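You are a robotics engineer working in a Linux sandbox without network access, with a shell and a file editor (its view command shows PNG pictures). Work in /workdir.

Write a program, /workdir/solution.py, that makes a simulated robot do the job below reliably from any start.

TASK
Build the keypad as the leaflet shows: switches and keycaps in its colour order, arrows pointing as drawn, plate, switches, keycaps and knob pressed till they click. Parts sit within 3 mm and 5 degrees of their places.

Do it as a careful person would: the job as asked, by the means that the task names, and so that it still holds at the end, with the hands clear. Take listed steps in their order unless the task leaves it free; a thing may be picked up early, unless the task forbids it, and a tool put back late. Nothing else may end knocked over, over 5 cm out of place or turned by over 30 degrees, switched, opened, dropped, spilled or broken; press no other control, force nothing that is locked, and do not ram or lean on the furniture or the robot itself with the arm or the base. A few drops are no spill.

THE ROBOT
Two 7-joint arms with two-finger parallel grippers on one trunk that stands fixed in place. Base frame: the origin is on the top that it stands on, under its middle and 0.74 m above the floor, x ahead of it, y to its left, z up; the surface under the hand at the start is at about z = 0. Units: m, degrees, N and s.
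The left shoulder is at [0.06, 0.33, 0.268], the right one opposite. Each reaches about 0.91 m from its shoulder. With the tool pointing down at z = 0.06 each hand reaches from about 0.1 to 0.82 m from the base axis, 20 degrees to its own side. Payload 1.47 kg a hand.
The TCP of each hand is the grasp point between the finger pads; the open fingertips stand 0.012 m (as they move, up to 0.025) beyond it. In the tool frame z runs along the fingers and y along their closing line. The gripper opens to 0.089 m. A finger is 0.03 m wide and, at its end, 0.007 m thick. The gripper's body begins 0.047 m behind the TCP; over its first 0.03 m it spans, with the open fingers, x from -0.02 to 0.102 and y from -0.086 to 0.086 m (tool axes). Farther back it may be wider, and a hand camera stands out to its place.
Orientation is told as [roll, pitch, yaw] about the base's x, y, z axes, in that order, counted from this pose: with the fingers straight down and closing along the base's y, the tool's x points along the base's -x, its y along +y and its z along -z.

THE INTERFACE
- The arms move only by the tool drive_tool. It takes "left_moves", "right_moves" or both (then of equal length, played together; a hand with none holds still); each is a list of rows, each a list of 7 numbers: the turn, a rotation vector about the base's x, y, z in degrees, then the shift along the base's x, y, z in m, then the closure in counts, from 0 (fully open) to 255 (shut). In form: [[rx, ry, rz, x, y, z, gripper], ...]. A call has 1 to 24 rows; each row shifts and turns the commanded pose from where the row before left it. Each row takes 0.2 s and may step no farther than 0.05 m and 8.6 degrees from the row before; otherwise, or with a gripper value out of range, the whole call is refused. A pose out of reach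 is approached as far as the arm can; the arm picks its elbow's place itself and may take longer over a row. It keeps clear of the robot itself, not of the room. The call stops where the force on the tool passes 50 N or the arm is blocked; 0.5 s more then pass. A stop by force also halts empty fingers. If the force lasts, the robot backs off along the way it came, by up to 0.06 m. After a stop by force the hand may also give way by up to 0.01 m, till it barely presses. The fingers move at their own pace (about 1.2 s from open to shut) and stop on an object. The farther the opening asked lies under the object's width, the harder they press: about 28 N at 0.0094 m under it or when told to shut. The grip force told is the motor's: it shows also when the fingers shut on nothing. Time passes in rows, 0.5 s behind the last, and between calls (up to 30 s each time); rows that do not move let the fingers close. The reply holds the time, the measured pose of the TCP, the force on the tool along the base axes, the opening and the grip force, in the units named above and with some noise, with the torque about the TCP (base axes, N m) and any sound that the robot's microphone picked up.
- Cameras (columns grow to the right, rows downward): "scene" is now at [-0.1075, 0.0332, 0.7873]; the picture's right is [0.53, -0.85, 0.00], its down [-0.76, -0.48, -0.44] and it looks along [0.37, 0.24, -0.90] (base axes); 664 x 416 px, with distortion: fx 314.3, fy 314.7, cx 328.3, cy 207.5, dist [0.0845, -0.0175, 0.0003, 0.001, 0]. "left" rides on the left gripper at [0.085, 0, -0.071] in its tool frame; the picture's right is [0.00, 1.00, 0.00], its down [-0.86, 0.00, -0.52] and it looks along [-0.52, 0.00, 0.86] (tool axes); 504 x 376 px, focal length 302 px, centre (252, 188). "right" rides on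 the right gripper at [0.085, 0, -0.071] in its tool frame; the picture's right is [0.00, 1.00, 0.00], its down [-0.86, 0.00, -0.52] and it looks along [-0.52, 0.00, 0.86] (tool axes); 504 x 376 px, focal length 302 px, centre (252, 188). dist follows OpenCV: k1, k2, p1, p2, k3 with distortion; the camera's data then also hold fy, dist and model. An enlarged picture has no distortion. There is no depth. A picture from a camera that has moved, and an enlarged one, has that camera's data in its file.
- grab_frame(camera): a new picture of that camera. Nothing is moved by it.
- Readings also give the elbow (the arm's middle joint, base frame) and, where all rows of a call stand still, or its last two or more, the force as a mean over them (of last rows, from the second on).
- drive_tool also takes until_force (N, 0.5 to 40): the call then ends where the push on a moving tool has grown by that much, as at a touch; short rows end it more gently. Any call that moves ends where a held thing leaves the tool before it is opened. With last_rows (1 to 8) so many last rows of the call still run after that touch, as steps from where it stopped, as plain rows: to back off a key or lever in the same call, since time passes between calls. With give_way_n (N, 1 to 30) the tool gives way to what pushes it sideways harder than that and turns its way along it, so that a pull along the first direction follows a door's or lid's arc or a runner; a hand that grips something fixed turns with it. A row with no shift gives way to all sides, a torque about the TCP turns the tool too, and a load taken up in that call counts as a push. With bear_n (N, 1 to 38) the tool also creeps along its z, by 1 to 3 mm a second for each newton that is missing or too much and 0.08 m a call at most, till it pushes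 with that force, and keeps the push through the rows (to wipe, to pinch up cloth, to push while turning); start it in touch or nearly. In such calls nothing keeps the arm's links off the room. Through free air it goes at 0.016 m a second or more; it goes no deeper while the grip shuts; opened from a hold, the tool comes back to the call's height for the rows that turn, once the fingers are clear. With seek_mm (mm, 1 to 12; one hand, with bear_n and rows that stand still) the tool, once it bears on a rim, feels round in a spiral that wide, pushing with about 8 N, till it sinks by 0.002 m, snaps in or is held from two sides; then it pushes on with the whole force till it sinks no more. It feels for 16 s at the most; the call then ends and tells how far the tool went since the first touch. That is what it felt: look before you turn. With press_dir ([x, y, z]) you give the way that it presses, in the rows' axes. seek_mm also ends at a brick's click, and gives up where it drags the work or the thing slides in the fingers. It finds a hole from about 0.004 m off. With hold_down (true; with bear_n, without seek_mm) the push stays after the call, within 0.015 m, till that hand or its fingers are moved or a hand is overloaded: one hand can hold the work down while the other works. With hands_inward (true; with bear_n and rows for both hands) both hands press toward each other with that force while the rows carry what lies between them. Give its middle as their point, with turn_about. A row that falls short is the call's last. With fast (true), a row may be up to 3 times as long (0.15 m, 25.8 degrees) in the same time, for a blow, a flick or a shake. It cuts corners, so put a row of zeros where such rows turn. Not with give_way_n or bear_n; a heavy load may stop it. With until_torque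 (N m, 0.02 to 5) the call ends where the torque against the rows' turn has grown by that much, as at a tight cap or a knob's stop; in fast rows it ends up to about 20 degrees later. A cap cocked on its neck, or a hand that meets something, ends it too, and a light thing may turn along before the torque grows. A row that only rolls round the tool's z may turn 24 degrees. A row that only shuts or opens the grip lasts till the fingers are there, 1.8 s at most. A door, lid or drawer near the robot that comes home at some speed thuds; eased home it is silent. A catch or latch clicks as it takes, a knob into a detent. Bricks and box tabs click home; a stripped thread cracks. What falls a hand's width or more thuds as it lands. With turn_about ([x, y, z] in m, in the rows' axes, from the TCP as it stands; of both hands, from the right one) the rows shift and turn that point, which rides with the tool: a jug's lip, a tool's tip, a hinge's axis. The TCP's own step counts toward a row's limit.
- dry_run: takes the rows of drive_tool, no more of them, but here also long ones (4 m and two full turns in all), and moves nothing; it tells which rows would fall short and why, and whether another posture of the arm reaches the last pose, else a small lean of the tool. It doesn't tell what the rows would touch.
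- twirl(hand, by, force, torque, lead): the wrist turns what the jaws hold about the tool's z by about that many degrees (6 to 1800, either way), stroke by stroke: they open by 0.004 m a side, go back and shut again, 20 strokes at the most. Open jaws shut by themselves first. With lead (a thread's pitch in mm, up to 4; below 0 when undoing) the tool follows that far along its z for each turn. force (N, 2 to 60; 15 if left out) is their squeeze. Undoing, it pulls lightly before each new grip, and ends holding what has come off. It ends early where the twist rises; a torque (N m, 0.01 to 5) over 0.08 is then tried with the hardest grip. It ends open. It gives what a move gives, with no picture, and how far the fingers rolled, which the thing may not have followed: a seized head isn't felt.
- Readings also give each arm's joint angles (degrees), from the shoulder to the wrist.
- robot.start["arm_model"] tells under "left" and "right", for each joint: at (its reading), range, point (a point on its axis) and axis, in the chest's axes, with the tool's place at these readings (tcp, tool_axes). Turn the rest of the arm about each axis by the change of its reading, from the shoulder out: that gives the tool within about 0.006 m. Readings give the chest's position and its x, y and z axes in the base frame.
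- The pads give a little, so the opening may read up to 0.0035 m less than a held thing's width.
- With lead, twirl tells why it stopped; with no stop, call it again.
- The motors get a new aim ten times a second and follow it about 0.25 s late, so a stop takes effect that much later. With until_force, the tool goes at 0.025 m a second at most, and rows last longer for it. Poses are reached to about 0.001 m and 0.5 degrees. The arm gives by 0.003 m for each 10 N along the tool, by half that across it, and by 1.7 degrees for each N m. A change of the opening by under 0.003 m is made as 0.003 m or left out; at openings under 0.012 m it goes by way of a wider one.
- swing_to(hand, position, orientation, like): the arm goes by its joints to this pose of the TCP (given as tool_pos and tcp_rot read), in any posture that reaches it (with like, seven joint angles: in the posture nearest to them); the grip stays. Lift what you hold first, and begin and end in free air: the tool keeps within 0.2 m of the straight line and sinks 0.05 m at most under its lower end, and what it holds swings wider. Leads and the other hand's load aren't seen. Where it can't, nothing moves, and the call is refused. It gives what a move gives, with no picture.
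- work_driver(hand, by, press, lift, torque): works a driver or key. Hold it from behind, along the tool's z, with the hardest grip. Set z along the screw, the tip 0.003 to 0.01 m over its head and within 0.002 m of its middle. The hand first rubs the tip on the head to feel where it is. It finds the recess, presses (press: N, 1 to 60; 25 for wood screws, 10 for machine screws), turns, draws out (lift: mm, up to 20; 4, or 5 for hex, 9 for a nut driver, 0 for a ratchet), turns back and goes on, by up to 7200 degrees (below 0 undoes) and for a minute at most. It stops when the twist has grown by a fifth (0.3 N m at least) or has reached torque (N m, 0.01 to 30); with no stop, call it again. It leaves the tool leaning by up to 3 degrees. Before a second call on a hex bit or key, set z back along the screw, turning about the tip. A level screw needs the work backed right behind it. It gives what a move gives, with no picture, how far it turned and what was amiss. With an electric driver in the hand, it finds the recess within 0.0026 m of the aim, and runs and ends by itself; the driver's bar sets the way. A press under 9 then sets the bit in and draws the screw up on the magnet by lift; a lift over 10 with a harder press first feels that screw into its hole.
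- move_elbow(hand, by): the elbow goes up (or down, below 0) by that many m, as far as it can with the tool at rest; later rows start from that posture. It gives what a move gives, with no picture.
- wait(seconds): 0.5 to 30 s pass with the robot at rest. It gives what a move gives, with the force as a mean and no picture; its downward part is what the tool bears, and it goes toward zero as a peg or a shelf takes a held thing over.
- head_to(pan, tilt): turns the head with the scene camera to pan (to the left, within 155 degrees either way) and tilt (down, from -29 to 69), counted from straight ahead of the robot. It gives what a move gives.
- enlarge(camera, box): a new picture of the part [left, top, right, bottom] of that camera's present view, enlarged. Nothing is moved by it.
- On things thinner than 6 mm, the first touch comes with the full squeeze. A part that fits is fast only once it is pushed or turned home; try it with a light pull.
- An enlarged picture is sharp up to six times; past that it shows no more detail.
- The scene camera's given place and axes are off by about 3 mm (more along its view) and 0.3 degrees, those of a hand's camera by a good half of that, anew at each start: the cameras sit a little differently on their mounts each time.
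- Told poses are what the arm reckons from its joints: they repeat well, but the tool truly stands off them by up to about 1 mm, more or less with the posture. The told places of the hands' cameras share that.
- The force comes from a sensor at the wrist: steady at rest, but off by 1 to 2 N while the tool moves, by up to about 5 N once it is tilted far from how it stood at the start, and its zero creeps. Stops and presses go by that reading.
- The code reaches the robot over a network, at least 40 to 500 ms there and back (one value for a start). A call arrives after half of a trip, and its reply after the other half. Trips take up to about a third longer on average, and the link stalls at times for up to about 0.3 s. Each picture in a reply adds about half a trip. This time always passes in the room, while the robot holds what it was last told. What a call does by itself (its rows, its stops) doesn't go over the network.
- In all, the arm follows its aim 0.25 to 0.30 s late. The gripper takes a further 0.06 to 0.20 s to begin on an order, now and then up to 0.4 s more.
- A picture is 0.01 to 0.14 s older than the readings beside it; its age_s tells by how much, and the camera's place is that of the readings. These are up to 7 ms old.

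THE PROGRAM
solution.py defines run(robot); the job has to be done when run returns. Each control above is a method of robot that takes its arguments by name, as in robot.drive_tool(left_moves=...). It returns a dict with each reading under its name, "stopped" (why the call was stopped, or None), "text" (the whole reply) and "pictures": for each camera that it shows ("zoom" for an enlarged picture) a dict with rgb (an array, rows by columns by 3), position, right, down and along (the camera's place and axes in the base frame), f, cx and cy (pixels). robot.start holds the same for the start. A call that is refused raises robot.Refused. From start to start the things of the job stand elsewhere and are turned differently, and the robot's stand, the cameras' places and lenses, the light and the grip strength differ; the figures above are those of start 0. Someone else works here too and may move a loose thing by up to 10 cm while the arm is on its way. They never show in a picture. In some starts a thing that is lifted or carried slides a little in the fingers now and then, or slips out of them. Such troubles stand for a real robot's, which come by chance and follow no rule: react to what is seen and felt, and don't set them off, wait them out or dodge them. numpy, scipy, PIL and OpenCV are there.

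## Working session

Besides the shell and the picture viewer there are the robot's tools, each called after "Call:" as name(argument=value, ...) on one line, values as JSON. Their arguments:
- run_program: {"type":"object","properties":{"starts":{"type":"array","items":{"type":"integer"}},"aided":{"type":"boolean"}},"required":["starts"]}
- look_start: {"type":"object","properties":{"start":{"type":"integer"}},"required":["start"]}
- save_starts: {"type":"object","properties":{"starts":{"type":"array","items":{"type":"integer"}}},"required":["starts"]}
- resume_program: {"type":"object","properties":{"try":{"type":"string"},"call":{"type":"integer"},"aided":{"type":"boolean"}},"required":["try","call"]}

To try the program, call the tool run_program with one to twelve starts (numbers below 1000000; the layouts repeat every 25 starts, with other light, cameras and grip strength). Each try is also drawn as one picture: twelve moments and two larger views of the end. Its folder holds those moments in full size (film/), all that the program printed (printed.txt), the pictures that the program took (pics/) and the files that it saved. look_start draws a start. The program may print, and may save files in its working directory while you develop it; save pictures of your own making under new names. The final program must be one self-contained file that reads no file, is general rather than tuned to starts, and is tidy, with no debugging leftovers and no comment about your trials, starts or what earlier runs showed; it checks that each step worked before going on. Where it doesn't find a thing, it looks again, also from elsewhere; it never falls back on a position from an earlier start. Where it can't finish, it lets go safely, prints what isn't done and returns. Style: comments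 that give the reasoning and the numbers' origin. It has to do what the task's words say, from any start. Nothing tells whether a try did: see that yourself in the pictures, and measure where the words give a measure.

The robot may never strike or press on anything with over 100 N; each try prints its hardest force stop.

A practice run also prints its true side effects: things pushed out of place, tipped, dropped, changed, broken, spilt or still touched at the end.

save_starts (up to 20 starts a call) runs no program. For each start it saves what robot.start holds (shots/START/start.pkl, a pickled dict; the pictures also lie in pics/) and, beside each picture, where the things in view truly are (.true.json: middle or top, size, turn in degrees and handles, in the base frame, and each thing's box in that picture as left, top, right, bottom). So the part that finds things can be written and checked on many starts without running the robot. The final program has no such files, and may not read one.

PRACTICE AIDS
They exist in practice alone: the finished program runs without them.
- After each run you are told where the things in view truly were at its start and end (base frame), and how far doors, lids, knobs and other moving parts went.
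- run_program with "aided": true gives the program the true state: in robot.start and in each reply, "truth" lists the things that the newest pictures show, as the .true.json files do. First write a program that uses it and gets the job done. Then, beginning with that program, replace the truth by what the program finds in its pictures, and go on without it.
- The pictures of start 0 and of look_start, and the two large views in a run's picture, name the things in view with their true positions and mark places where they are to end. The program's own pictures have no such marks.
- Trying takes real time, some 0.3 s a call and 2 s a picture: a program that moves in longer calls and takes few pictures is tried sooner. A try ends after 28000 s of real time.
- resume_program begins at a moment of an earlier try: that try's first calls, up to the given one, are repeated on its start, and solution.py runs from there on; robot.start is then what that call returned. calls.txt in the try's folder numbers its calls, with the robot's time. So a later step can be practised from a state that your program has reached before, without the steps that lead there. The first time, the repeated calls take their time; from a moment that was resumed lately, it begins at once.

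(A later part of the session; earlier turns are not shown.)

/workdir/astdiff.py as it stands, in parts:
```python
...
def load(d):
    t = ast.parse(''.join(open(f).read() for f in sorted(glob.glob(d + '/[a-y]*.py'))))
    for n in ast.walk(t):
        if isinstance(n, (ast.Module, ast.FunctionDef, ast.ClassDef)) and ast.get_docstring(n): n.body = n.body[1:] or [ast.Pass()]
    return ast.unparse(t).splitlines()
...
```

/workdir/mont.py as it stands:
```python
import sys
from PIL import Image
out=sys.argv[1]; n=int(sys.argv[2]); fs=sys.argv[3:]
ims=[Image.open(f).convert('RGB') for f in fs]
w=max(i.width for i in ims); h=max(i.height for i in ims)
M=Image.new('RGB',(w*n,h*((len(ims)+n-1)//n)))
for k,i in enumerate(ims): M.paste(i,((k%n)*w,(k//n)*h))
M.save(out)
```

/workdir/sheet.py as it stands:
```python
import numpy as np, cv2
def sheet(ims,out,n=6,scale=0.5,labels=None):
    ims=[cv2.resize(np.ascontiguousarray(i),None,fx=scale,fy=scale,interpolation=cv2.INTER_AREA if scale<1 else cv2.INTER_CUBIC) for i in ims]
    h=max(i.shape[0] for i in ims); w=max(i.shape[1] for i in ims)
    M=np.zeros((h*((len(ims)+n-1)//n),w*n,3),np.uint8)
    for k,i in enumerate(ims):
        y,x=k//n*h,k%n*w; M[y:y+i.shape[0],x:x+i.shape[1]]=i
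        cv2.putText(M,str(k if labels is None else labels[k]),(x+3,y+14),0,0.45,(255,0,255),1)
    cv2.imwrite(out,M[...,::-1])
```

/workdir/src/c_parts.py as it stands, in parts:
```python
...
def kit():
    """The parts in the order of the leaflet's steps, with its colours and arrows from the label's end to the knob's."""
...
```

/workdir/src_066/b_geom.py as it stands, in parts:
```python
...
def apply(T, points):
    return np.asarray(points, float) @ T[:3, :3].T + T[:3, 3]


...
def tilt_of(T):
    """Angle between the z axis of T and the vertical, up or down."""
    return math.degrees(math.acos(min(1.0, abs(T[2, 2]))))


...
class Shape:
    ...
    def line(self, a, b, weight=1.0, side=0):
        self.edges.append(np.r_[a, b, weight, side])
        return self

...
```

```bash
cd /workdir && sed -n 1500,2007p solution.py
```

```text
                return None, None
            else:
                poses = self.viewpoints(part.T[:3, 3], 0.2, range(0, 360, 30), (0, -20, 25))[:12]
                if not any(map(self.route, poses)):
                    return None, None
                self.go(poses)
            if not self.refine(part):
                # It may only be hidden from this side.
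                T = part.T
                part.lose()
                self.follow_up(part, [(1, T)])
                if part.T is None:
                    raise Setback(f"the {part.name} has moved")
            for other in self.neighbours(part, 0.025):
                if other.small and not looks:
                    self.refine(other)

    def neighbours(self, part, distance):
        """The things that lie beside a part, within that distance of it, nearest first."""
        outline = apply(part.T, part_points(part))[:, None, :2]
        gaps = {other: np.linalg.norm(outline - apply(other.T, part_points(other))[:, :2], axis=-1).min()
                for other in self.lying()
                if other is not part and (other.small or part.T[2, 3] < other.T[2, 3] + 0.015)}
        return sorted((other for other in gaps if gaps[other] < distance), key=gaps.get)

    def take(self, part, fine=()):
        """Pick the part up, with one of the fine grasps if possible; False if the fingers have no room."""
        hand = self.hand
        grasp, T = self.reach_for(part, fine)
        if grasp is None:
            return False
        goal = T @ grasp.tool
        if hand.lower(goal, TOUCH):
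            short = hand.T[2, 3] - goal[2, 3]
            if short > 1.5 * MM:
                self.note_touch()
                raise Setback(f"a finger met something beside the {part.name}")
            hand.rise(0.7 * MM)
        hand.grip(0)
        error = abs(hand.opening - grasp.width)
        # A small part may have turned between the fingers; only the stem of a switch is narrower than 6 mm.
        if hand.opening < 6 * MM if part.small else error > 3.5 * MM:
            hand.grip(grasp.opening)
            raise Setback(f"the fingers missed the {part.name}")
        self.held, self.hold = (part, grasp, inverse(hand.T) @ T), hand.opening
        if error > 2 * MM:
            self.distrust_grasp()
        if not grasp.tow:
            self.lift(part, goal)
        return True

    def lift(self, part, start):
        """Draw the part back along the fingers. Within 8 cm of the arm's axis it would catch on the arm's foot."""
        nearest = min(apply(part.T, part_points(part))[:, :2] - self.hand.base, key=np.linalg.norm)
        away = pose((*nearest * max(0, 0.085 / np.linalg.norm(nearest) - 1), 0))
        self.follow([start @ pose((0, 0, -0.012)), away @ start @ pose((0, 0, -0.03)), away @ start @ BACK])
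        self.check_hold()

    def note_touch(self):
        """Something unseen stands under the fingers or their load: keep off that spot from now on."""
        points = hand_points(self.hand.opening, self.hand.opening)[:TIP_POINTS]
        if self.held:
            points = np.vstack([points, apply(self.held[2], part_points(self.held[0]))])
        points = apply(self.hand.T, points)
        np.maximum.at(self.fixed, cell_of(points), points[:, 2].min())

    def distrust_grasp(self):
        """From now on the held part is only good for being put down and taken anew."""
        part, grasp, inside = self.held
        self.held = part, grasp._replace(fine=False), inside

    def check_hold(self):
        if self.hand.opening < self.hold - 2 * MM:
            self.distrust_grasp()
            raise Setback(f"the {self.held[0].name} slips in the fingers")

    def let_go(self):
        part, grasp, inside = self.held
        part.T, self.held = self.hand.T @ inside, None
        self.hand.grip(self.hand.opening + 6 * MM)

    def free_places(self, part, yaw):
        """Level poses for the part on the bare table, those with much room and a short way there first."""
        taken = (self.obstacles(part).heights > 0) | (np.abs(GRID - WORK_PLACE) > (0.2, 0.25)).any(-1)
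        room = ndimage.distance_transform_edt(~taken) * CELL
        spots = GRID[::6, ::6][room[::6, ::6] > part.size[1] / 2 + 0.008]
        radius = np.linalg.norm(spots - self.hand.base, axis=1)
        # While the keypad's place isn't known, the part goes back to where it came from.
        start = part.T if self.keypad.T is None else self.hand.T
        cost = np.linalg.norm(spots - start[:2, 3], axis=1) + 3 * np.clip(0.25 - radius, 0, 1)
        cost -= 6 * np.minimum(room[cell_of(spots)], 0.04 + part.size[0] / 4)
        outline = part_points(part)
        for spot in spots[np.argsort(cost)]:
            for change in sorted(range(-180, 180, 15), key=abs):
                T = flat(*spot, 0, yaw + change)
                if room[cell_of(apply(T, outline))].min() > 0.008:
                    yield T

    def setting_down(self):
        """Tool poses that set the held part down where it can be taken for building or, if it is the case, built on."""
        hand = self.hand
        part, _, inside = self.held
        obstacles, points = self.obstacles(), hand_points(hand.opening, hand.opening + 6 * MM)
        # The tool leans so that the part is as upright as can be, and is lowered till the part or a finger touches.
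        tool = tool_pose(0, 0, 0, 0, np.clip(math.degrees(math.atan2(inside[0, 2], -inside[2, 2])), *LEANS))
        lowest = np.vstack([apply(tool @ inside, part.shape.corners()), apply(tool, points[:TIP_POINTS])])[:, 2].min()
        upright = (tool @ inside)[2, 2] > 0.7
        yaw = yaw_of(tool @ inside) if upright else 0
        tool = flat(0, 0, 0, -yaw) @ pose((*-apply(tool @ inside, part.middle)[:2], -lowest)) @ tool
        if not upright:
            # It has to be taken again and turned further, with a hand that leans the other way.
            lying, wanted = tool @ inside, rough_grasps(part, tool @ inside)
            least = min((grasp.cost for grasp in wanted), default=0)
            wanted = [grasp for grasp in wanted if grasp.cost < least + 6]
        else:
            usable = part is not self.keypad and self.keypad.T is not None and self.usable(part, self.keypad.T)
            lying, wanted = np.eye(4), usable or fine_grasps(part)

        def suits(T):
            return self.workable(T) if part is self.keypad else self.grasps(part, T @ lying, wanted, obstacles)

        offered = []
        for choosy in (True, False):
            for T in self.free_places(part, yaw + yaw_of(hand.T @ pose(rotation=DOWN))):
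                if any(is_near(T, other, 30, 100) for other in offered):
                    continue
                if hand.reaches(T @ tool) and obstacles.clear(raised(T @ tool, 5 * MM), points):
                    if not choosy or suits(T):
                        offered.append(T)
                        yield T @ tool

    def set_down(self):
        """Bring the held part onto the table, feeling the way: something may have been put there meanwhile."""
        hand = self.hand
        self.check_hold()
        self.look_in_hand()
        for force in (3, 8):
            hover = self.go((raised(T, HOVER) for T in islice(self.setting_down(), 12)), lambda T: [raised(T, -HOVER)])
            self.check_hold()
            hand.lower(raised(hover, -HOVER - 3 * MM), force)
            self.check_hold()
            # If the touch comes early at two places, the part just hangs lower than it seemed to; 8 N swing it back.
            if hand.T[2, 3] < hover[2, 3] - HOVER + 6 * MM or force == 8:
                return
            self.note_touch()
            self.follow([hover])

    def put_aside(self):
        """Leave the held part in a free place."""
        hand, (part, grasp, _) = self.hand, self.held
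        if grasp.tow:
            # The case's 6 N and the sensor's error with a leaning tool (5 N) must not pass for an obstacle.
            hand.lower(pose(grasp.tow * part.T[:3, 0]) @ raised(hand.aim, MM), 16)
        else:
            self.set_down()
        self.let_go()
        if part.T[2, 2] > 0.7:
            part.T = flat(*apply(part.T, part.middle)[:2], 0, yaw_of(part.T))
        hand.move(hand.aim @ BACK)

    def shift(self, part):
        """Move a part to a better place; if a neighbour leaves the fingers no room, move that first."""
        if self.take(part):
            return self.put_aside()
        near = self.neighbours(part, 0.04)
        blocker = next((other for count, other in enumerate(near, 1) if self.choose(part, (), *near[:count])), None)
        if blocker and self.take(blocker):
            return self.put_aside()
        try:
            self.nudge(part)
        finally:
            # Even if nothing was pushed, a new survey is worth while: what seemed to be in the way may be gone.
            part.lose()

    def nudge(self, part):
        """Push a part that can't be gripped, like a plate that leans on the case, 3 cm toward the open table."""
        hand, obstacles = self.hand, self.obstacles(part)
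        corners, points, pushes = apply(part.T, part.shape.corners()), hand_points(0, 0), []
        room = np.sqrt(CELL * ndimage.distance_transform_edt(obstacles.heights < corners[:, 2].min() + 2 * MM))
        for angle, aside, yaw in product(range(0, 360, 30 if part.small else 90), (0, -0.15, 0.15), (90, 270, 0, 180)):
            frame = flat(0, 0, 0, yaw_of(part.T) + angle)
            x, y, z = apply(inverse(frame), corners).T
            back = x < x.min() + 3 * MM
            # The shut fingertips, 30 by 16 mm, come down 4 mm behind the part, level with the middle of that side.
            start = frame @ tool_pose(x.min() - (0.012 if yaw % 180 else 0.019), y[back].mean() + aside * np.ptp(y),
                                      max(z[back].mean() - MM, 1.5 * MM) + tip_reach(0), yaw)
            way = 0.034 * frame[:3, 0]
            stroke = np.array([pose(share * way) @ start for share in (0, 0.5, 1)])
            if hand.reaches(stroke).all() and obstacles.clear(stroke, points, "narrow").all():
                merit = room[cell_of(corners + way)].mean() - np.linalg.norm(WORK_PLACE - (part.T[:3, 3] + way)[:2])
                pushes.append((merit + 0.02 * obstacles.clear(stroke, points).all(), stroke))
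        hand.grip(0)
        for _, stroke in sorted(pushes, key=lambda push: -push[0])[:12]:
            poses = self.route(raised(stroke[0], HOVER), stroke)
            if poses:
                self.follow(poses, step=0.04)
                if not hand.lower(stroke[0], 3):
                    hand.lower(stroke[-1], 6)
                return self.follow([hand.T @ BACK])
        part.hemmed_in = True
        raise Setback(f"the fingers can't get at the {part.name}")

    # -- building -------------------------------------------------------------

    def workable(self, T):
        """Whether the remaining parts can be built into a keypad at that pose."""
        obstacles = self.obstacles(self.keypad, *self.remaining()[:1])
        return tilt_of(T) < 2 and all(self.usable(part, T, obstacles) for part in self.remaining())

    def orient(self):
        """Turn the keypad's frame so that the orange label is on its -y side, as in the leaflet."""
        keypad, shares = self.keypad, {}
        # The label is on the side wall, from x = -53 to -21 mm; it is looked for on both walls.
        label = np.stack(np.meshgrid(np.linspace(-50, -24, 14), [-25.2], np.linspace(4, 9, 3)), -1)[0] * MM
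        for half_turn in (0, 180):
            T = keypad.T @ flat(0, 0, 0, half_turn)
            poses = self.viewpoints(T[:3, 3], 0.21, yaw_of(T) + np.array([90, 65, 115, 45, 135]), (0, 12))
            if any(map(self.route, poses)):
                self.go(poses)
                self.relocate(keypad)
                points = apply(keypad.T @ flat(0, 0, 0, half_turn), label)
                rgb, _ = self.hand.look(points.reshape(-1, 3), 2).colours(points)
                rgb = rgb * self.gains
                shares[half_turn] = np.mean(likeness(rgb / rgb.mean(-1, keepdims=True), "label"))
        if not shares:
            raise Setback("the case's label can't be seen")
        # If only one wall can be seen, the label is on the other unless it shows on this one.
        half_turn = max((0, 180), key=lambda angle: shares.get(angle, 0.35))
        keypad.T = keypad.T @ flat(0, 0, 0, half_turn)
        self.oriented = True

    def insert(self):
        """Lower the held part into its seat; if it meets the rim, work it in."""
        hand, keypad = self.hand, self.keypad
        part, grasp, _ = self.held
        kind, snaps = KINDS[part.kind], hand.snaps
        lead = (kind.entry - kind.seat) * MM

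        def seated():
            self.check_hold()
            return hand.snaps > snaps or hand.T[2, 3] - goal[2, 3] < limit

        for _ in range(2):
            hover = self.go([raised(self.seat(part) @ grasp.tool, HOVER)], lambda T: [raised(T, -HOVER)])
            self.check_hold()
            if not self.refine(keypad):
                # The load can hide nearly all of the keypad, so it gets a second look from the side.
                self.go([pose(side * keypad.T[:3, 1]) @ hover for side in (0.055, -0.055)])
                self.relocate(keypad)
                self.go([raised(self.seat(part) @ grasp.tool, HOVER)])
            if not self.ready(part):
                raise Setback("the keypad has moved")
            sits_well = self.sits_well()
            self.follow([raised(self.seat(part) @ inverse(self.held[2]), lead + 7 * MM)])
            self.check_hold()
            # A dark part can be misjudged against the dark holes, so it gets a second look against another background.
            if not sits_well and not self.sits_well():
                self.distrust_grasp()
                raise Setback(f"the {part.name} has slid in the fingers")
            self.line_up()
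            goal = self.seat(part) @ inverse(self.held[2])
            self.follow([raised(goal, lead + 3.5 * MM)])
            hand.move(raised(goal, -3 * MM), step=1.5 * MM, until_force=TOUCH)
            # Parts that have to be pressed stop 1 to 1.6 mm over their seats, and heights are known to 1 mm.
            limit = min(2.4 * MM, 0.6 * lead)
            if not seated():
                hand.wiggle(1.5 if part.small else 0.4)
                # A small part is now either in or on the rim. Seeking when it is in would only drag the keypad round.
                limit = min(3.4 * MM, 0.85 * lead) if part.small else limit
            for _ in range(2):
                if seated() or not hand.seek():
                    break
            # Once it has entered, the part draws the light keypad along with it.
            keypad.T = pose((*(hand.T - goal)[:2, 3], 0)) @ keypad.T
            if seated():
                return self.let_go()
            self.follow([raised(hand.aim, 0.02)], step=0.004)
        self.distrust_grasp()
        raise Setback(f"the {part.name} doesn't go into its seat")

    def sits_well(self):
        """Whether the held part is seen near enough to its proper place in the fingers; if so, that measure is kept."""
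        part, grasp, _ = held = self.held
        limits = (3, 5) if part.small else (7, 8)
        if self.look_in_hand() and is_near(grasp.tool @ self.held[2], np.eye(4), *limits, part.kind == "knob"):
            return True
        self.held = held
        return False

    def line_up(self):
        """Measure the keypad right below the held part. Both are seen by one camera, whose own errors then cancel."""
        keypad, part = self.keypad, self.held[0]
        view = self.hand.look(apply(self.seat(part), rect(56, 56, 5) if part.small else rect(135, 55, 0)), 1.1)
        firm = (1.5, 1.5, 0.02, 0.02, 0.02, 0.5)
        T, quality = search(self.past_load(view, 0.7 * MM), keypad.shape, shifted(keypad.T, 2 * MM), firm, keypad.T)
        if quality > 0.6:
            keypad.T = T

    def nearest_grip(self, part):
        """Of the tool poses that put the part in, the one for which the hand has to turn least."""
        goals = [self.seat(part) @ grasp.tool for grasp in self.usable(part, self.keypad.T)]
        if not goals:
            raise Setback("the keypad has moved")
        return min(goals, key=lambda goal: round(np.linalg.norm(rotation_between(self.hand.aim, goal))))

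    def press(self, part):
        """Push the part with the shut fingertips, a few newtons more at a time, till it clicks."""
        hand = self.hand
        yaw = yaw_of(inverse(self.seat(part)) @ self.nearest_grip(part) @ pose(rotation=DOWN))
        home = self.seat(part) @ gripping(KINDS[part.kind].fine[0][0], part.size[2] / MM, yaw, 0)
        # The fingers shut above the part and, on the plate, above the encoder's shaft (33 mm).
        above = raised(home, 0.008 if part.small else 0.015)
        if np.linalg.norm(hand.aim[:2, 3] - home[:2, 3]) > 0.025 or not is_near(hand.aim, home, 150, 10):
            self.go([raised(home, HOVER)])
        self.follow([raised(hand.aim, above[2, 3] - hand.aim[2, 3])])
        hand.grip(0)
        self.follow([above])
        snaps, rest = hand.snaps, hand.force
        hand.move(raised(home, -2 * MM), step=1.5 * MM, until_force=TOUCH)
        for _ in range(24):
            push = hand.force - rest
            # Push fits take up to about 35 N, and at 50 N the robot stops by itself.
            if hand.snaps > snaps or push[2] > 44:
                break
            # The arm gives 0.3 mm a newton, and pushes sideways as it bends: steer that away.
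            row = np.r_[0, 0, 0, np.clip(0.12 * push[:2], -0.8, 0.8) * MM, -0.3 * min(5, 46 - push[2]) * MM]
            if not hand.drive([row, np.zeros(6), np.zeros(6)], loaded=True):
                break
        hand.move(raised(home, 2 * MM), step=0.004, loaded=True)

    def inspect(self, part):
        """Look at the keypad from above with the fingers open, and tell whether the part lies in its place."""
        hand, keypad = self.hand, self.keypad
        others = [other for other in self.built if other is not part]
        hand.set_opening(0.06)
        self.go([raised(self.nearest_grip(part), 0.05)])
        hand.grip(0.06)
        self.relocate(keypad)
        seat = self.seat(part)
        view = hand.look(apply(seat, part.shape.corners()), 1.7 if part.small else 1.15)
        if part.small:
            # An empty hole has much the same outline as a switch.
            silhouette = Silhouette(view, part, self.gains, apply(seat, part.middle))
            if part not in self.built and silhouette.shares(silhouette.painted(seat))[0] < 0.2:
                return False
            view.blockers += [(solid.moved(keypad.T), -0.2 * MM) for solid in assembly(others).solids]
        # Held to the seat's height, a part that stands on the rim fits only well beside its place.
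        T, quality = search(view, part.shape, shifted(seat, MM), (3, 3, 0.05, 0.1, 0.1, 3), seat)
        return quality > 0.55 and is_near(T, seat, 2.2, 4, part.kind == "knob")

    def in_seat(self, part):
        """Whether the part, as last seen, lies in its place or needs only a push to get there."""
        limits = (1.9, 2) if part.kind == "board" else (3, 6)
        return any(is_near(part.T @ flat(0, 0, 0, yaw), self.seat(part), *limits, part.kind == "knob")
                   for yaw in range(0, 360, part.symmetry))

    def add(self, part):
        """From now on the part belongs to the keypad."""
        self.built.append(part)
        self.shaken = False
        self.keypad.shape, self.keypad.symmetry = assembly(self.built), 360

    def check_board(self):
        """Nothing holds the board till the plate is on, so a plate that fell or jammed may have knocked it out."""
        board, self.shaken = self.built[0], False
        if not self.inspect(board):
            board.lose(self.seat(board))
            self.built, self.keypad.shape = [], case_shape()
            raise Setback("the board has left its place")

    def ready(self, part):
        """Whether the part is in the hand in such a way that it can go straight into the keypad as that now stands."""
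        held, grasp, _ = self.held
        return (held is part and grasp.fine and self.oriented and not self.shaken and self.workable(self.keypad.T)
                and any(np.allclose(grasp.tool, other.tool) for other in self.usable(part, self.keypad.T)))

    def fetch(self, part):
        """Do the next thing toward having the part in the hand or in its seat; True if it is."""
        keypad = self.keypad
        if not self.held:
            if not self.workable(keypad.T):
                return self.shift(keypad)
            if not self.oriented:
                self.orient()
            if self.in_seat(part):
                return True
            if self.shaken:
                if part in self.neighbours(keypad, 0.006):
                    return self.shift(part)
                self.check_board()
            if not self.take(part, self.usable(part, keypad.T)):
                return self.shift(part)
        return self.ready(part) or self.put_aside()

    def attempt(self, part):
        """Do what is next needed to get the part in; returns True once it is."""
        hand, keypad = self.hand, self.keypad
        self.straighten_arm()
        missing = [thing for thing in (keypad, part) if thing.T is None and thing not in self.built]
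        if missing:
            if self.held:
                self.put_aside()
            self.survey(missing)
            # A long part that has fallen on the case hides it.
            if keypad.T is None and self.built and part.T is not None and part not in self.built:
                if part.T[2, 3] > 0.011 and np.linalg.norm(part.T[:2, 3] - keypad.lost) < 0.06:
                    return self.shift(part)
            for thing in missing:
                if thing.T is None:
                    raise Setback(f"the {thing.name} is nowhere to be seen")
        if part not in self.built:
            if not self.fetch(part):
                return False
            snaps = hand.snaps
            try:
                if self.held:
                    self.insert()
                if part.kind != "board" and hand.snaps == snaps:
                    self.press(part)
            finally:
                if hand.snaps > snaps and not self.held:
                    self.add(part)
        seen = self.inspect(part)
        if part in self.built:
            if not seen:
                self.doubt(part, "clicked, but isn't seen in its place")
        elif seen:
            if part.kind != "board":
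                self.doubt(part, "is seen in its place, but no click was heard")
            self.add(part)
        else:
            part.lose(self.seat(part))
            raise Setback(f"the {part.name} isn't in its place")
        return True

    def doubt(self, part, remark):
        """A step whose check only half succeeds is repeated twice; then the job goes on, and says so."""
        self.doubts.append(part)
        if self.doubts.count(part) < 3:
            raise Setback(f"the {part.name} {remark}")
        print(f"Not certain: the {part.name} {remark}.")

    def back_off(self):
        """Get clear after a setback, and feel whether the fingers still hold something."""
        hand = self.hand
        if hand.T[2, 3] < 0.09:
            hand.move(hand.aim @ pose((0, 0, -min(HOVER, 0.1 - hand.T[2, 3]))))
        if self.held:
            hand.grip(0)
            self.hold = hand.opening
            if hand.opening < 2 * MM:
                self.held[0].lose(hand.T)
                self.held = None

    def empty_hand(self):
        """Put down whatever is still held: in a free place if there is a way, else straight down."""
        try:
            if self.held:
                self.put_aside()
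        except Setback:
            if self.held:
                self.hand.lower(raised(self.hand.aim, -self.hand.aim[2, 3]), 3)
                self.let_go()

    def withdraw(self, home):
        """Take the hand clear of the work and, if there is a way, back to where it began."""
        self.hand.move(self.hand.aim @ pose((0, 0, -0.08)))
        poses = self.route(home)
        if poses:
            self.hand.move(*poses, step=0.04)

    def build(self):
        """Work through the leaflet's steps; returns what stopped the job, or None."""
        for part in self.remaining():
            trouble = f"the {part.name} can't be got into the hand the right way"
            for count in range(ATTEMPTS):
                self.waywardness = 2 * max(0, count - 5) * (count % 3 == 0)
                # The board may have to be put back before the plate can go on.
                due, before = part if part in self.built else self.remaining()[0], self.hand.aim
                try:
                    if self.attempt(due) and due is part:
                        break
                except (Setback, self.hand.robot.Refused, ValueError) as setback:
                    # A refused call, or a fit that finds nothing to hold on to, is got over in the same way.
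                    trouble, self.shaken = str(setback), due.kind == "plate" and len(self.built) == 1
                    self.back_off()
                    if is_near(self.hand.aim, before, 5, 5):
                        self.sidestep()
                if self.vain_searches == 4:
                    return trouble
            else:
                return trouble
        return None


def run(robot):
    # The left hand reaches everything, so the right one is put out of its way, turning with its arm.
    right = Hand(robot, "right")
    right.rise(0.04)
    right.move(*right.arc(right.aim, tool_pose(0.3, -0.5, 0.34, right.polar(right.T)[3] - 35)), step=0.04)
    builder = Builder(robot)
    builder.hand.rise(0.03)
    home = builder.hand.aim
    trouble = builder.build()
    builder.empty_hand()
    builder.withdraw(home)
    if trouble:
        print(f"Stopped: {trouble}. Not built in:", ", ".join(part.name for part in builder.remaining()))
```

```bash
cd /workdir && fs=$(for s in $(seq 112 123); do ls runs/068_start$s/pics/*zoom*.png | sort -V | tail -2 | head -1; done); python3 mont.py v.png 4 $fs; python3 -c "
from PIL import Image
im=Image.open('v.png'); im.resize((1512,846)).save('v.png')"; ls shots | tr '\n' ' '; ls shots/0 shots/0/pics; cat off.py; cat dev.py; cat ex/harness.py
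```

```text
0 1 10 11 2 3 4 5 6 7 8 9 shots/0:
pics
start.pkl

shots/0/pics:
000_left.json
000_left.png
000_left.true.json
000_right.json
000_right.png
000_right.true.json
000_scene.json
000_scene.png
000_scene.true.json
"""offline Builder from a kept state"""
import pickle,zlib
from dev import *
def restore(run,n):
    S=pickle.load(open(f'/workdir/runs/{run}/states.pkl','rb'))
    if n not in S: print(sorted(S))
    d=pickle.loads(zlib.decompress(S[n])); init=Hand.__init__
    def fake(s,r,name): s.__dict__.update(d['hand']); s.robot=r
    Hand.__init__=fake; b=Builder(None); Hand.__init__=init
    for p,T in zip(b.parts,d['T']): p.T=T
    for i in d['built']: b.add(b.parts[i])
    for k in 'oriented hold holders fixed gains'.split(): setattr(b,k,d[k])
    b.hand.can_follow=lambda poses: True
    return b
import glob,pickle,json
import numpy as np
exec(''.join(open(f).read() for f in sorted(glob.glob('/workdir/src/[a-y]*.py'))),globals())
from sheet import sheet
def overlay(view,shape,T,up=1,col=(255,0,0),im=None):
    if im is None: im=cv2.resize(view.rgb,None,fx=up,fy=up,interpolation=cv2.INTER_CUBIC)
    p,_,w,_=shape.samples(apply(inverse(T),view.eye),4/view.scale(T[:3,3])/up)
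    p=apply(T,p); k=np.ones(len(p),bool)
    for s,m in view.blockers: k&=~s.hides(view.eye,p,m)
    for u,v in (view.project(p[k])+.5)*up-.5:
        if 0<=u<im.shape[1]-1 and 0<=v<im.shape[0]-1: im[int(round(v)),int(round(u))]=col
    return im
def gam(im,g=0.6): return (255*(im/255.)**g).astype(np.uint8)
def desc(T): return f"p={np.round(T[:3,3]*1000,2)} yaw={yaw_of(T):.2f} tilt={tilt_of(T):.2f}"
def loadpic(path):
    from PIL import Image
    p=json.load(open(path.replace('.png','.json'))); p['rgb']=np.array(Image.open(path).convert('RGB')); return p


# ===== development harness =====
import pickle, time, traceback
_LOG = open('log.txt', 'w'); _KEEP = []; _S = dict(depth=0, n=0, truth={}, t=0, pics=0)
def P(*a): print(f"[{_S['n']:4d} {_S['t']:6.0f}]" + '  ' * _S['depth'], *a, file=_LOG, flush=True)
def desc(T): return 'None' if T is None else f"({T[0,3]/MM:.1f},{T[1,3]/MM:.1f},{T[2,3]/MM:.1f} y{yaw_of(T):.1f} t{math.degrees(math.acos(np.clip(T[2,2],-1,1))):.1f})"
def _d(x):
    if isinstance(x, Part): return x.name
    if isinstance(x, Grasp): return f"G(fine={x.fine} askew={x.askew} c={x.cost:.1f} {desc(x.tool)})"
    if isinstance(x, np.ndarray) and x.shape == (4, 4): return desc(x)
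    if isinstance(x, (list, tuple)): return f'[{len(x)}]'
    if isinstance(x, (View, Overview)) or callable(x): return ''
    if isinstance(x, float): return f'{x:.3f}'
    return str(x)[:40]
class _Robot:
    def __init__(s, r): s._r = r; s.start = r.start; s.Refused = r.Refused
    def __getattr__(s, name):
        def call(**k):
            try: r = getattr(s._r, name)(**k)
            except s._r.Refused as e: P('REFUSED', name, str(e)[:150]); raise
            _S['n'] += 1; _S['t'] = r.get('t', _S['t']); _S['pics'] += len(r.get('pictures') or {})
            for t in r.get('truth', []): _S['truth'][t['name']] = t
            if r.get('heard'): P('HEARD', r['heard'], r.get('left_wrist_force'))
            if r.get('stopped'): P('stopped:', r['stopped'][:70], r.get('left_tool_pos'), r.get('left_wrist_force'))
            for key in r:
                if 'out of reach' in key: P(name, key[:40], str(r[key])[:110])
                if 'would fall short' in key: P('DRY', len(k.get('left_moves', [])), key[:60], str(r[key])[:200])
            if name == 'move_elbow': P('elbow', r['left_joint angles'], r['left_tool_pos'])
            return r
        return call
def _wrap(cls, name, post=None):
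    f = getattr(cls, name)
    def g(self, *a, **k):
        P(name, *map(_d, a)); _S['depth'] += 1
        try:
            r = f(self, *a, **k)
            if post or r is not None: P('->', _d(r), post(self, *a) if post else '')
            return r
        except Setback as e:
            if not getattr(e, 'told', 0): P('SETBACK', e); e.told = 1
            raise
        except ValueError as e:
            if not getattr(e, 'told', 0): P(traceback.format_exc()); e.told = 1
            raise
        finally: _S['depth'] -= 1
    setattr(cls, name, g)
for _n in 'survey take put_aside shift nudge check_board insert press attempt sidestep'.split(): _wrap(Builder, _n)
_wrap(Hand, 'upright_elbow', lambda s: s.joints)
_wrap(Builder, 'straighten_arm', lambda s: s.hand.joints)
_wrap(Builder, 'orient', lambda s: desc(s.keypad.T))
_accept = Builder.accept
def _acc(self, part, view, T, q, doubt):
    r = _accept(self, part, view, T, q, doubt)
    P('see', part.name, desc(T), f'q={q:.2f}', 'OK' if r else 'NO', desc(part.T) if r else '')
    _KEEP.append(dict(tag='see', name=part.name, view=_v(view), T=T, q=q, ok=r, n=_S['n'], built=len(self.built))); return r
Builder.accept = _acc
def _v(view): return dict(rgb=view.rgb, f=view.f, cx=view.centre[0] + .5, cy=view.centre[1] + .5, T=view.T, blockers=[(s.low, s.high, m) for s, m in view.blockers])
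_search = search
def search(view, *a):
    r = _search(view, *a); _S['last'] = (view, *r); return r
_lih = Builder.look_in_hand
def _lh(self):
    r = _lih(self); view = _S['last'][0]; part, grasp, inside = self.held; e = row_between(np.eye(4), grasp.tool @ inside); free = grasp.tool @ inverse(self.hand.T) @ _S['last'][1]
    P('in hand', part.name, f"q={_S['last'][2]:.2f}", 'tool-nominal deg', np.round(e[:3], 1), 'mm', np.round(e[3:] / MM, 2), f'freez={free[2,3]/MM:.2f} op={self.hand.opening/MM:.1f}')
    _KEEP.append(dict(tag='held', name=part.name, view=_v(view), T=_S['last'][1], q=_S['last'][2], n=_S['n'], tool=self.hand.T, built=len(self.built), keypad=self.keypad.T)); return r
Builder.look_in_hand = _lh
_lu = Builder.line_up
def _lu2(self):
    a = self.keypad.T; _lu(self); e = row_between(np.eye(4), inverse(a) @ self.keypad.T); P('keypad moved', np.round(e[3:5] / MM, 2), round(e[2], 2))
Builder.line_up = _lu2
_ch = Builder.check_hold
def _ch2(self):
    part, g, inside = self.held
    if self.keypad.T is not None and part is not self.keypad:
        e = inverse(self.seat(part)) @ self.hand.T @ inside
        if np.linalg.norm(e[:3, 3]) < .03: P('part in seat frame', desc(e), np.round(self.hand.force, 1))
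    _ch(self)
Builder.check_hold = _ch2
_is = Builder.inspect
def _is2(self, part):
    r = _is(self, part); v, T, q = _S['last']; P('seated', r, part.name, desc(inverse(self.seat(part)) @ T), f'q={q:.2f}')
    _KEEP.append(dict(tag='seated', name=part.name, view=_v(v), T=T, q=q, n=_S['n'], keypad=self.keypad.T, built=len(self.built))); return r
Builder.inspect = _is2
_rf = Builder.reach_for
def _rf2(self, part, fine):
    g, T = _rf(self, part, fine); P('grasp', _d(g), 'world', desc(T @ g.tool) if g else '', 'j', self.hand.joints); return g, T
Builder.reach_for = _rf2
_gr = Hand.grip
def _gr2(self, o):
    _gr(self, o)
    if o == 0 and self.opening > .001: P(f'gripped {self.opening/MM:.1f}')
Hand.grip = _gr2
_ex = Builder.examine
def _ex2(self, part, view, place, last):
    T, q = _ex(self, part, view, place, last); _S['ex'] = (place, last)
    if q < .6: P('exam', part.name, 'at', desc(place), '->', desc(T), f'q={q:.2f}'); _KEEP.append(dict(tag='exam', name=part.name, view=_v(view), T=T, q=q, n=_S['n'], built=len(self.built), place=place, last=last))
    return T, q
Builder.examine = _ex2
_wrap(Hand, 'seek'); _wrap(Hand, 'wiggle')
import zlib, base64
_STATES = {}
def _snap(b):
    h = b.hand; idx = b.parts.index
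    return zlib.compress(pickle.dumps(dict(T=[p.T for p in b.parts], lost=[p.lost for p in b.parts], built=[idx(p) for p in b.built], oriented=b.oriented, shaken=b.shaken, hold=b.hold,
        held=b.held and (idx(b.held[0]), tuple(b.held[1]), b.held[2]), holders=b.holders, fixed=b.fixed, gains=b.gains,
        hand={k: v for k, v in h.__dict__.items() if k != 'robot'})))
def _restore(robot, blob):
    d = pickle.loads(zlib.decompress(blob)); init = Hand.__init__
    def fake(s, r, name): s.__dict__.update(d['hand']); s.robot = r
    Hand.__init__ = fake; b = Builder(robot); Hand.__init__ = init
    for p, T in zip(b.parts, d['T']): p.T = T
    for p, T in zip(b.parts, d.get('lost', [])): p.lost = T
    for i in d['built']: b.add(b.parts[i])
    for k in 'oriented hold holders fixed gains'.split(): setattr(b, k, d[k])
    b.shaken = d.get('shaken', len(b.built) == 1)
    if d['held']: b.held = (b.parts[d['held'][0]], Grasp(*d['held'][1]), d['held'][2])
    return b
_at = Builder.attempt
def _at2(self, part):
    _STATES[_S['n']] = _snap(self); return _at(self, part)
Builder.attempt = _at2
_run = run
def run(robot):
    t0 = time.time()
    try: _run(_Robot(robot))
    except Exception: P(traceback.format_exc()); raise
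    finally:
        P('END real', round(time.time() - t0), 'pics', _S['pics']); pickle.dump(_KEEP, open('keep.pkl', 'wb')); pickle.dump(_STATES, open('states.pkl', 'wb'))
```

View /workdir/v.png

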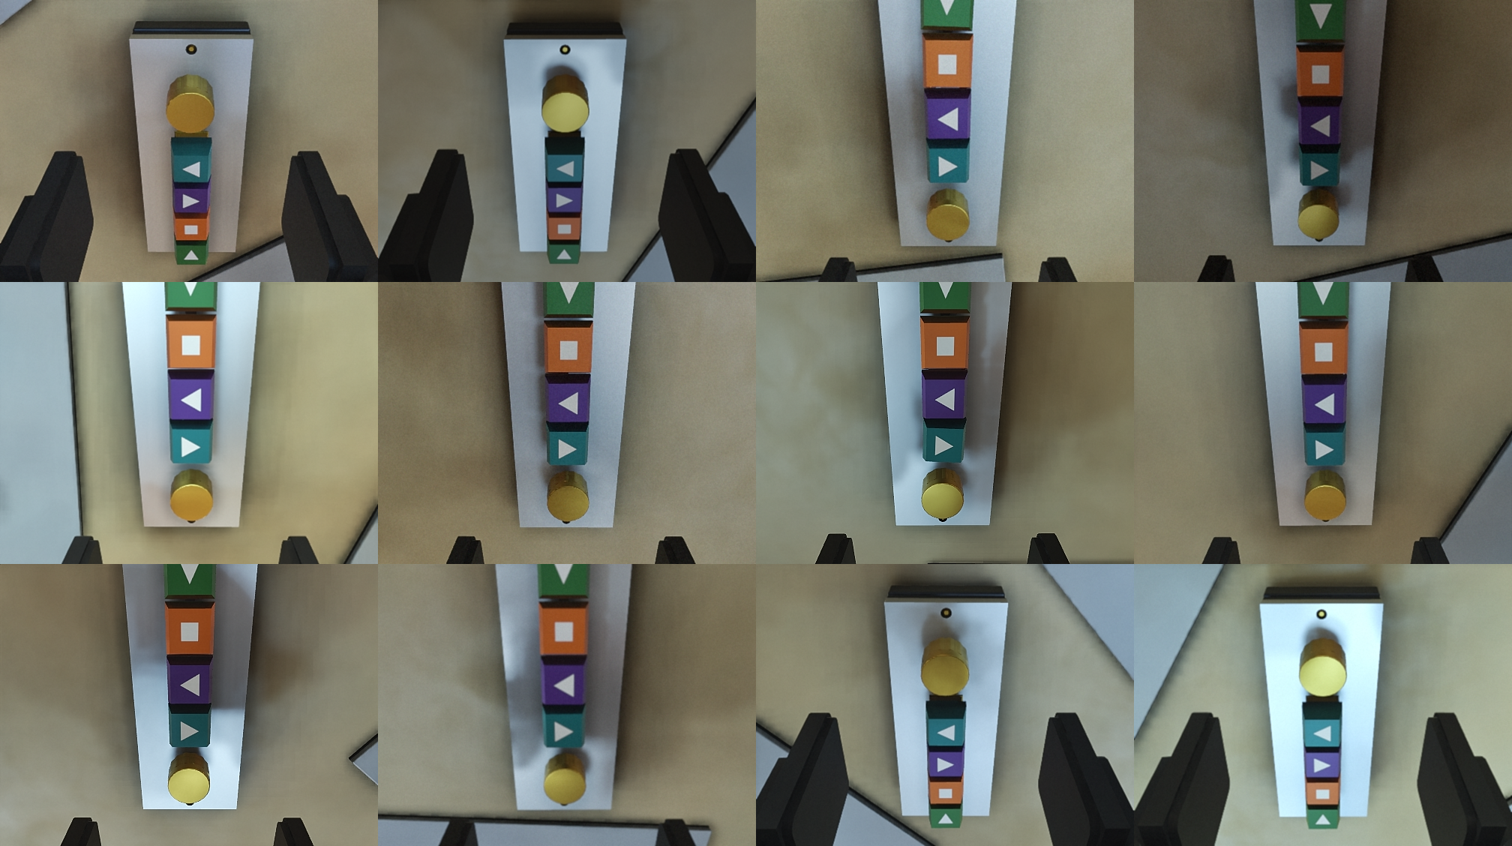

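```bash
cd /workdir && cat > lay.py <<'EOF'
import glob,pickle,zlib,re,os
import numpy as np
from dev import *
L={}
for d in sorted(glob.glob('runs/0[4-6]*_start*/states.pkl')):
    run,s=re.match(r'runs/(\d+)_start(\d+)',d).groups(); s=int(s)
    try: S=pickle.load(open(d,'rb'))
    except Exception: continue
    ks=sorted(S)
    if len(ks)<2 or ks[0]>20: continue
    st=pickle.loads(zlib.decompress(S[ks[1]]))
    n=sum(T is not None for T in st['T'])
    if n>=L.get(s%25,(0,))[0]: L[s%25]=(n,d,ks[1],st['T'],st['fixed'],st['holders'],st['hand'])
pickle.dump(L,open('layouts.pkl','wb'))
names=[p.name for p in kit()]
for l in sorted(L):
    n,d,k,Ts,*_=L[l]
    r=[np.hypot(T[0,3]-.06,T[1,3]-.33)*1000 if T is not None else np.nan for T in Ts]
    print(l,n,d[5:17],' '.join(f'{x:4.0f}' for x in r))
import matplotlib; matplotlib.use('Agg'); import matplotlib.pyplot as plt
f,ax=plt.subplots(3,4,figsize=(16,15))
for i,a in enumerate(ax.ravel()):
    for l in L:
        T=L[l][3][i]
        if T is None: continue
        a.plot(-T[1,3],T[0,3],'.'); a.text(-T[1,3],T[0,3],str(l),fontsize=7)
        if i<3:
            p=apply(T,[[-.06,0,0],[.06,0,0]]); a.plot(-p[:,1],p[:,0],'k',lw=.4)
    a.add_patch(plt.Circle((-.33,.06),.063,fill=False)); a.add_patch(plt.Circle((-.33,.06),.09,fill=False,ls=':')); a.add_patch(plt.Circle((0,0),.055,fill=False))
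    a.set_xlim(-.62,.25); a.set_ylim(-.05,.6); a.set_aspect('equal'); a.set_title(names[i])
plt.tight_layout(); plt.savefig('v.png',dpi=100)
EOF
python3 lay.py 2>&1 | tail -30
```

```text
0 12 056_start100  352  351  399  178  210  167  236  263  305  129  263  308
1 12 056_start101  270  270  408  279  308  161  357  236  485  326  398  187
2 12 056_start102  219  219  341  329  276  298  208  271  201  305  258  136
3 12 056_start103  232  232  359  160  316   84  158  339  344  296   90  117
4 12 056_start104  278  278  370  101  353  151  163  302  381  246  306  199
5 12 056_start105  292  293  407  285  377  230  270   86  210  398  176  590
6 12 056_start106  309  223  376  271  200  280  171  184  163  202  113  230
7 12 056_start107  254  254  380  309  343  252  163  104  146  243  368  229
8 12 056_start83/  334  334  411  371  296  227  161   96  351  166  346  292
9 12 056_start109  282  494  493  234  210  268  449  390  441  465  385  281
10 12 056_start110  360  147  434  293  287  367  276  407  434  150   96  260
11 12 054_start86/  318  318  439  419  323  204  207  144  416  122  272  287
12 12 065_start37/  240  240  418  115  466  148  278  373  306  159  252  369
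13 12 065_start63/  298  298  400  395  105  216  489  154  452  130  226  429
14 12 065_start39/  311  311  480  120  341  250  175  427  323  212  380  321
15 12 065_start40/  304  305  467  168  246  348  280  207  239  373  192  326
16 12 065_start41/  265  266  415  418  163  193  398  315  372  137  186  554
17 12 067_start67/  372  313  427  134  242  191  305  152  373  205  267  530
18 12 065_start43/  321  344  531  183  391  456  399  279  419  384  438  444
19 12 065_start44/  243  243  435  128  412  261  226  354  355  407  208  380
20 12 065_start45/  208  209  430  380  297  261  335  398  252  373  367  262
21 12 066_start21/  277  214  366  146  192  349  368  270  118  309  124  316
22 12 065_start47/  304  305  370  411  181  314  149  420  284  177  103  283
23 12 061_start48/  281  122  408  235  144  336  247  392  462  348  207  160
24 12 065_start49/  252  117  438  244  293  170  380  366  365  390  411  394
Traceback (most recent call last):
  File "/workdir/lay.py", line 20, in <module>
    import matplotlib; matplotlib.use('Agg'); import matplotlib.pyplot as plt
    ^^^^^^^^^^^^^^^^^
ModuleNotFoundError: No module named 'matplotlib'
```

```bash
cd /workdir && cat > lay2.py <<'EOF'
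import pickle,re
import numpy as np
from dev import *
L=pickle.load(open('layouts.pkl','rb')); names=[p.name for p in kit()]
P={}
for l in L:
    d=L[l][1].replace('states.pkl','keep.pkl'); K=pickle.load(open(d,'rb'))
    first={}
    for e in K:
        if e['tag']=='see' and e['ok']:
            if e['name'] not in first or (e['n']<70 and e['q']>first[e['name']][1] and first[e['name']][1]<0.76): first[e['name']]=(e['T'],e['q'])
    P[l]=[first[n][0] for n in names]
pickle.dump(P,open('layout_poses.pkl','wb'))
S=560; im=np.full((3*420,4*500,3),255,np.uint8)
def px(i,p): return (int((i%4)*500+(0.62-p[1])*S),int((i//4)*420+(0.66-p[0])*S))
for i,n in enumerate(names):
    cv2.putText(im,n,px(i,(0.62,0.6)),0,.6,(0,0,0),1)
    for r in (.063,.09): cv2.circle(im,px(i,(.06,.33)),int(r*S),(0,0,0),1)
    cv2.circle(im,px(i,(0,0)),int(.055*S),(0,0,0),1)
    for l in P:
        T=P[l][i]; cv2.circle(im,px(i,T[:2,3]),3,(255,0,0) if tilt_of(T)<5 else (0,0,255),-1); cv2.putText(im,str(l),px(i,T[:2,3]),0,.35,(0,100,0),1)
        if i<3:
            p=apply(T,[[-.06,0,0],[.06,0,0]]); cv2.line(im,px(i,p[0]),px(i,p[1]),(120,120,120),1)
from PIL import Image; Image.fromarray(im).save('v.png')
for l in sorted(P): print(l,' '.join(f'{np.hypot(T[0,3]-.06,T[1,3]-.33)*1000:4.0f}' for T in P[l]))
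EOF
python3 lay2.py
```

```text
0  354  319  399  178  210  167  236  263  305  129  263  307
1  270  405  408  279  308  161  357  236  485  326  398  187
2  219  384  341  329  275  298  209  271  201  305  258  136
3  231  371  358  160  316   84  157  339  344  296   90  116
4  277  367  370  101  353  152  163  302  381  246  306  199
5  292  342  407  285  377  230  270   86  210  398  176  590
6  310  139  376  271  201  280  171  184  162  202  113  231
7  252  402  380  308  343  251  163  104  146  243  367  230
8  334  251  411  371  296  227  161   96  350  166  346  292
9  113  495  493  233  210  268  448  390  441  465  385  281
10  378  147  434  293  287  367  275  407  434  150   96  260
11  316  325  439  418  324  204  206  144  416  122  272  287
12  241  310  418  115  464  148  279  373  306  159  252  369
13  300  333  400  394  104  216  490  154  452  130  226  430
14  310  564  480  120  341  250  175  427  323  212  380  321
15  305  195  467  169  246  347  280  207  239  373  192  326
16  266  395  415  418  163  193  398  315  372  137  187  555
17  380  313  427  134  242  191  304  152  373  205  267  529
18  320  279  531  183  391  455  400  278  419  384  437  444
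19  243  451  435  128  410  261  225  354  354  407  208  381
20  209  356  430  379  297  261  334  398  252  373  366  262
21  277  121  366  145  192  349  368  270  119  309  124  316
22  305  241  370  411  180  314  150  420  284  177  103  282
23  284  122  408  235  144  336  247  392  462  348  207  160
24  217  116  438  244  293  170  379  366  366  390  410  393
```

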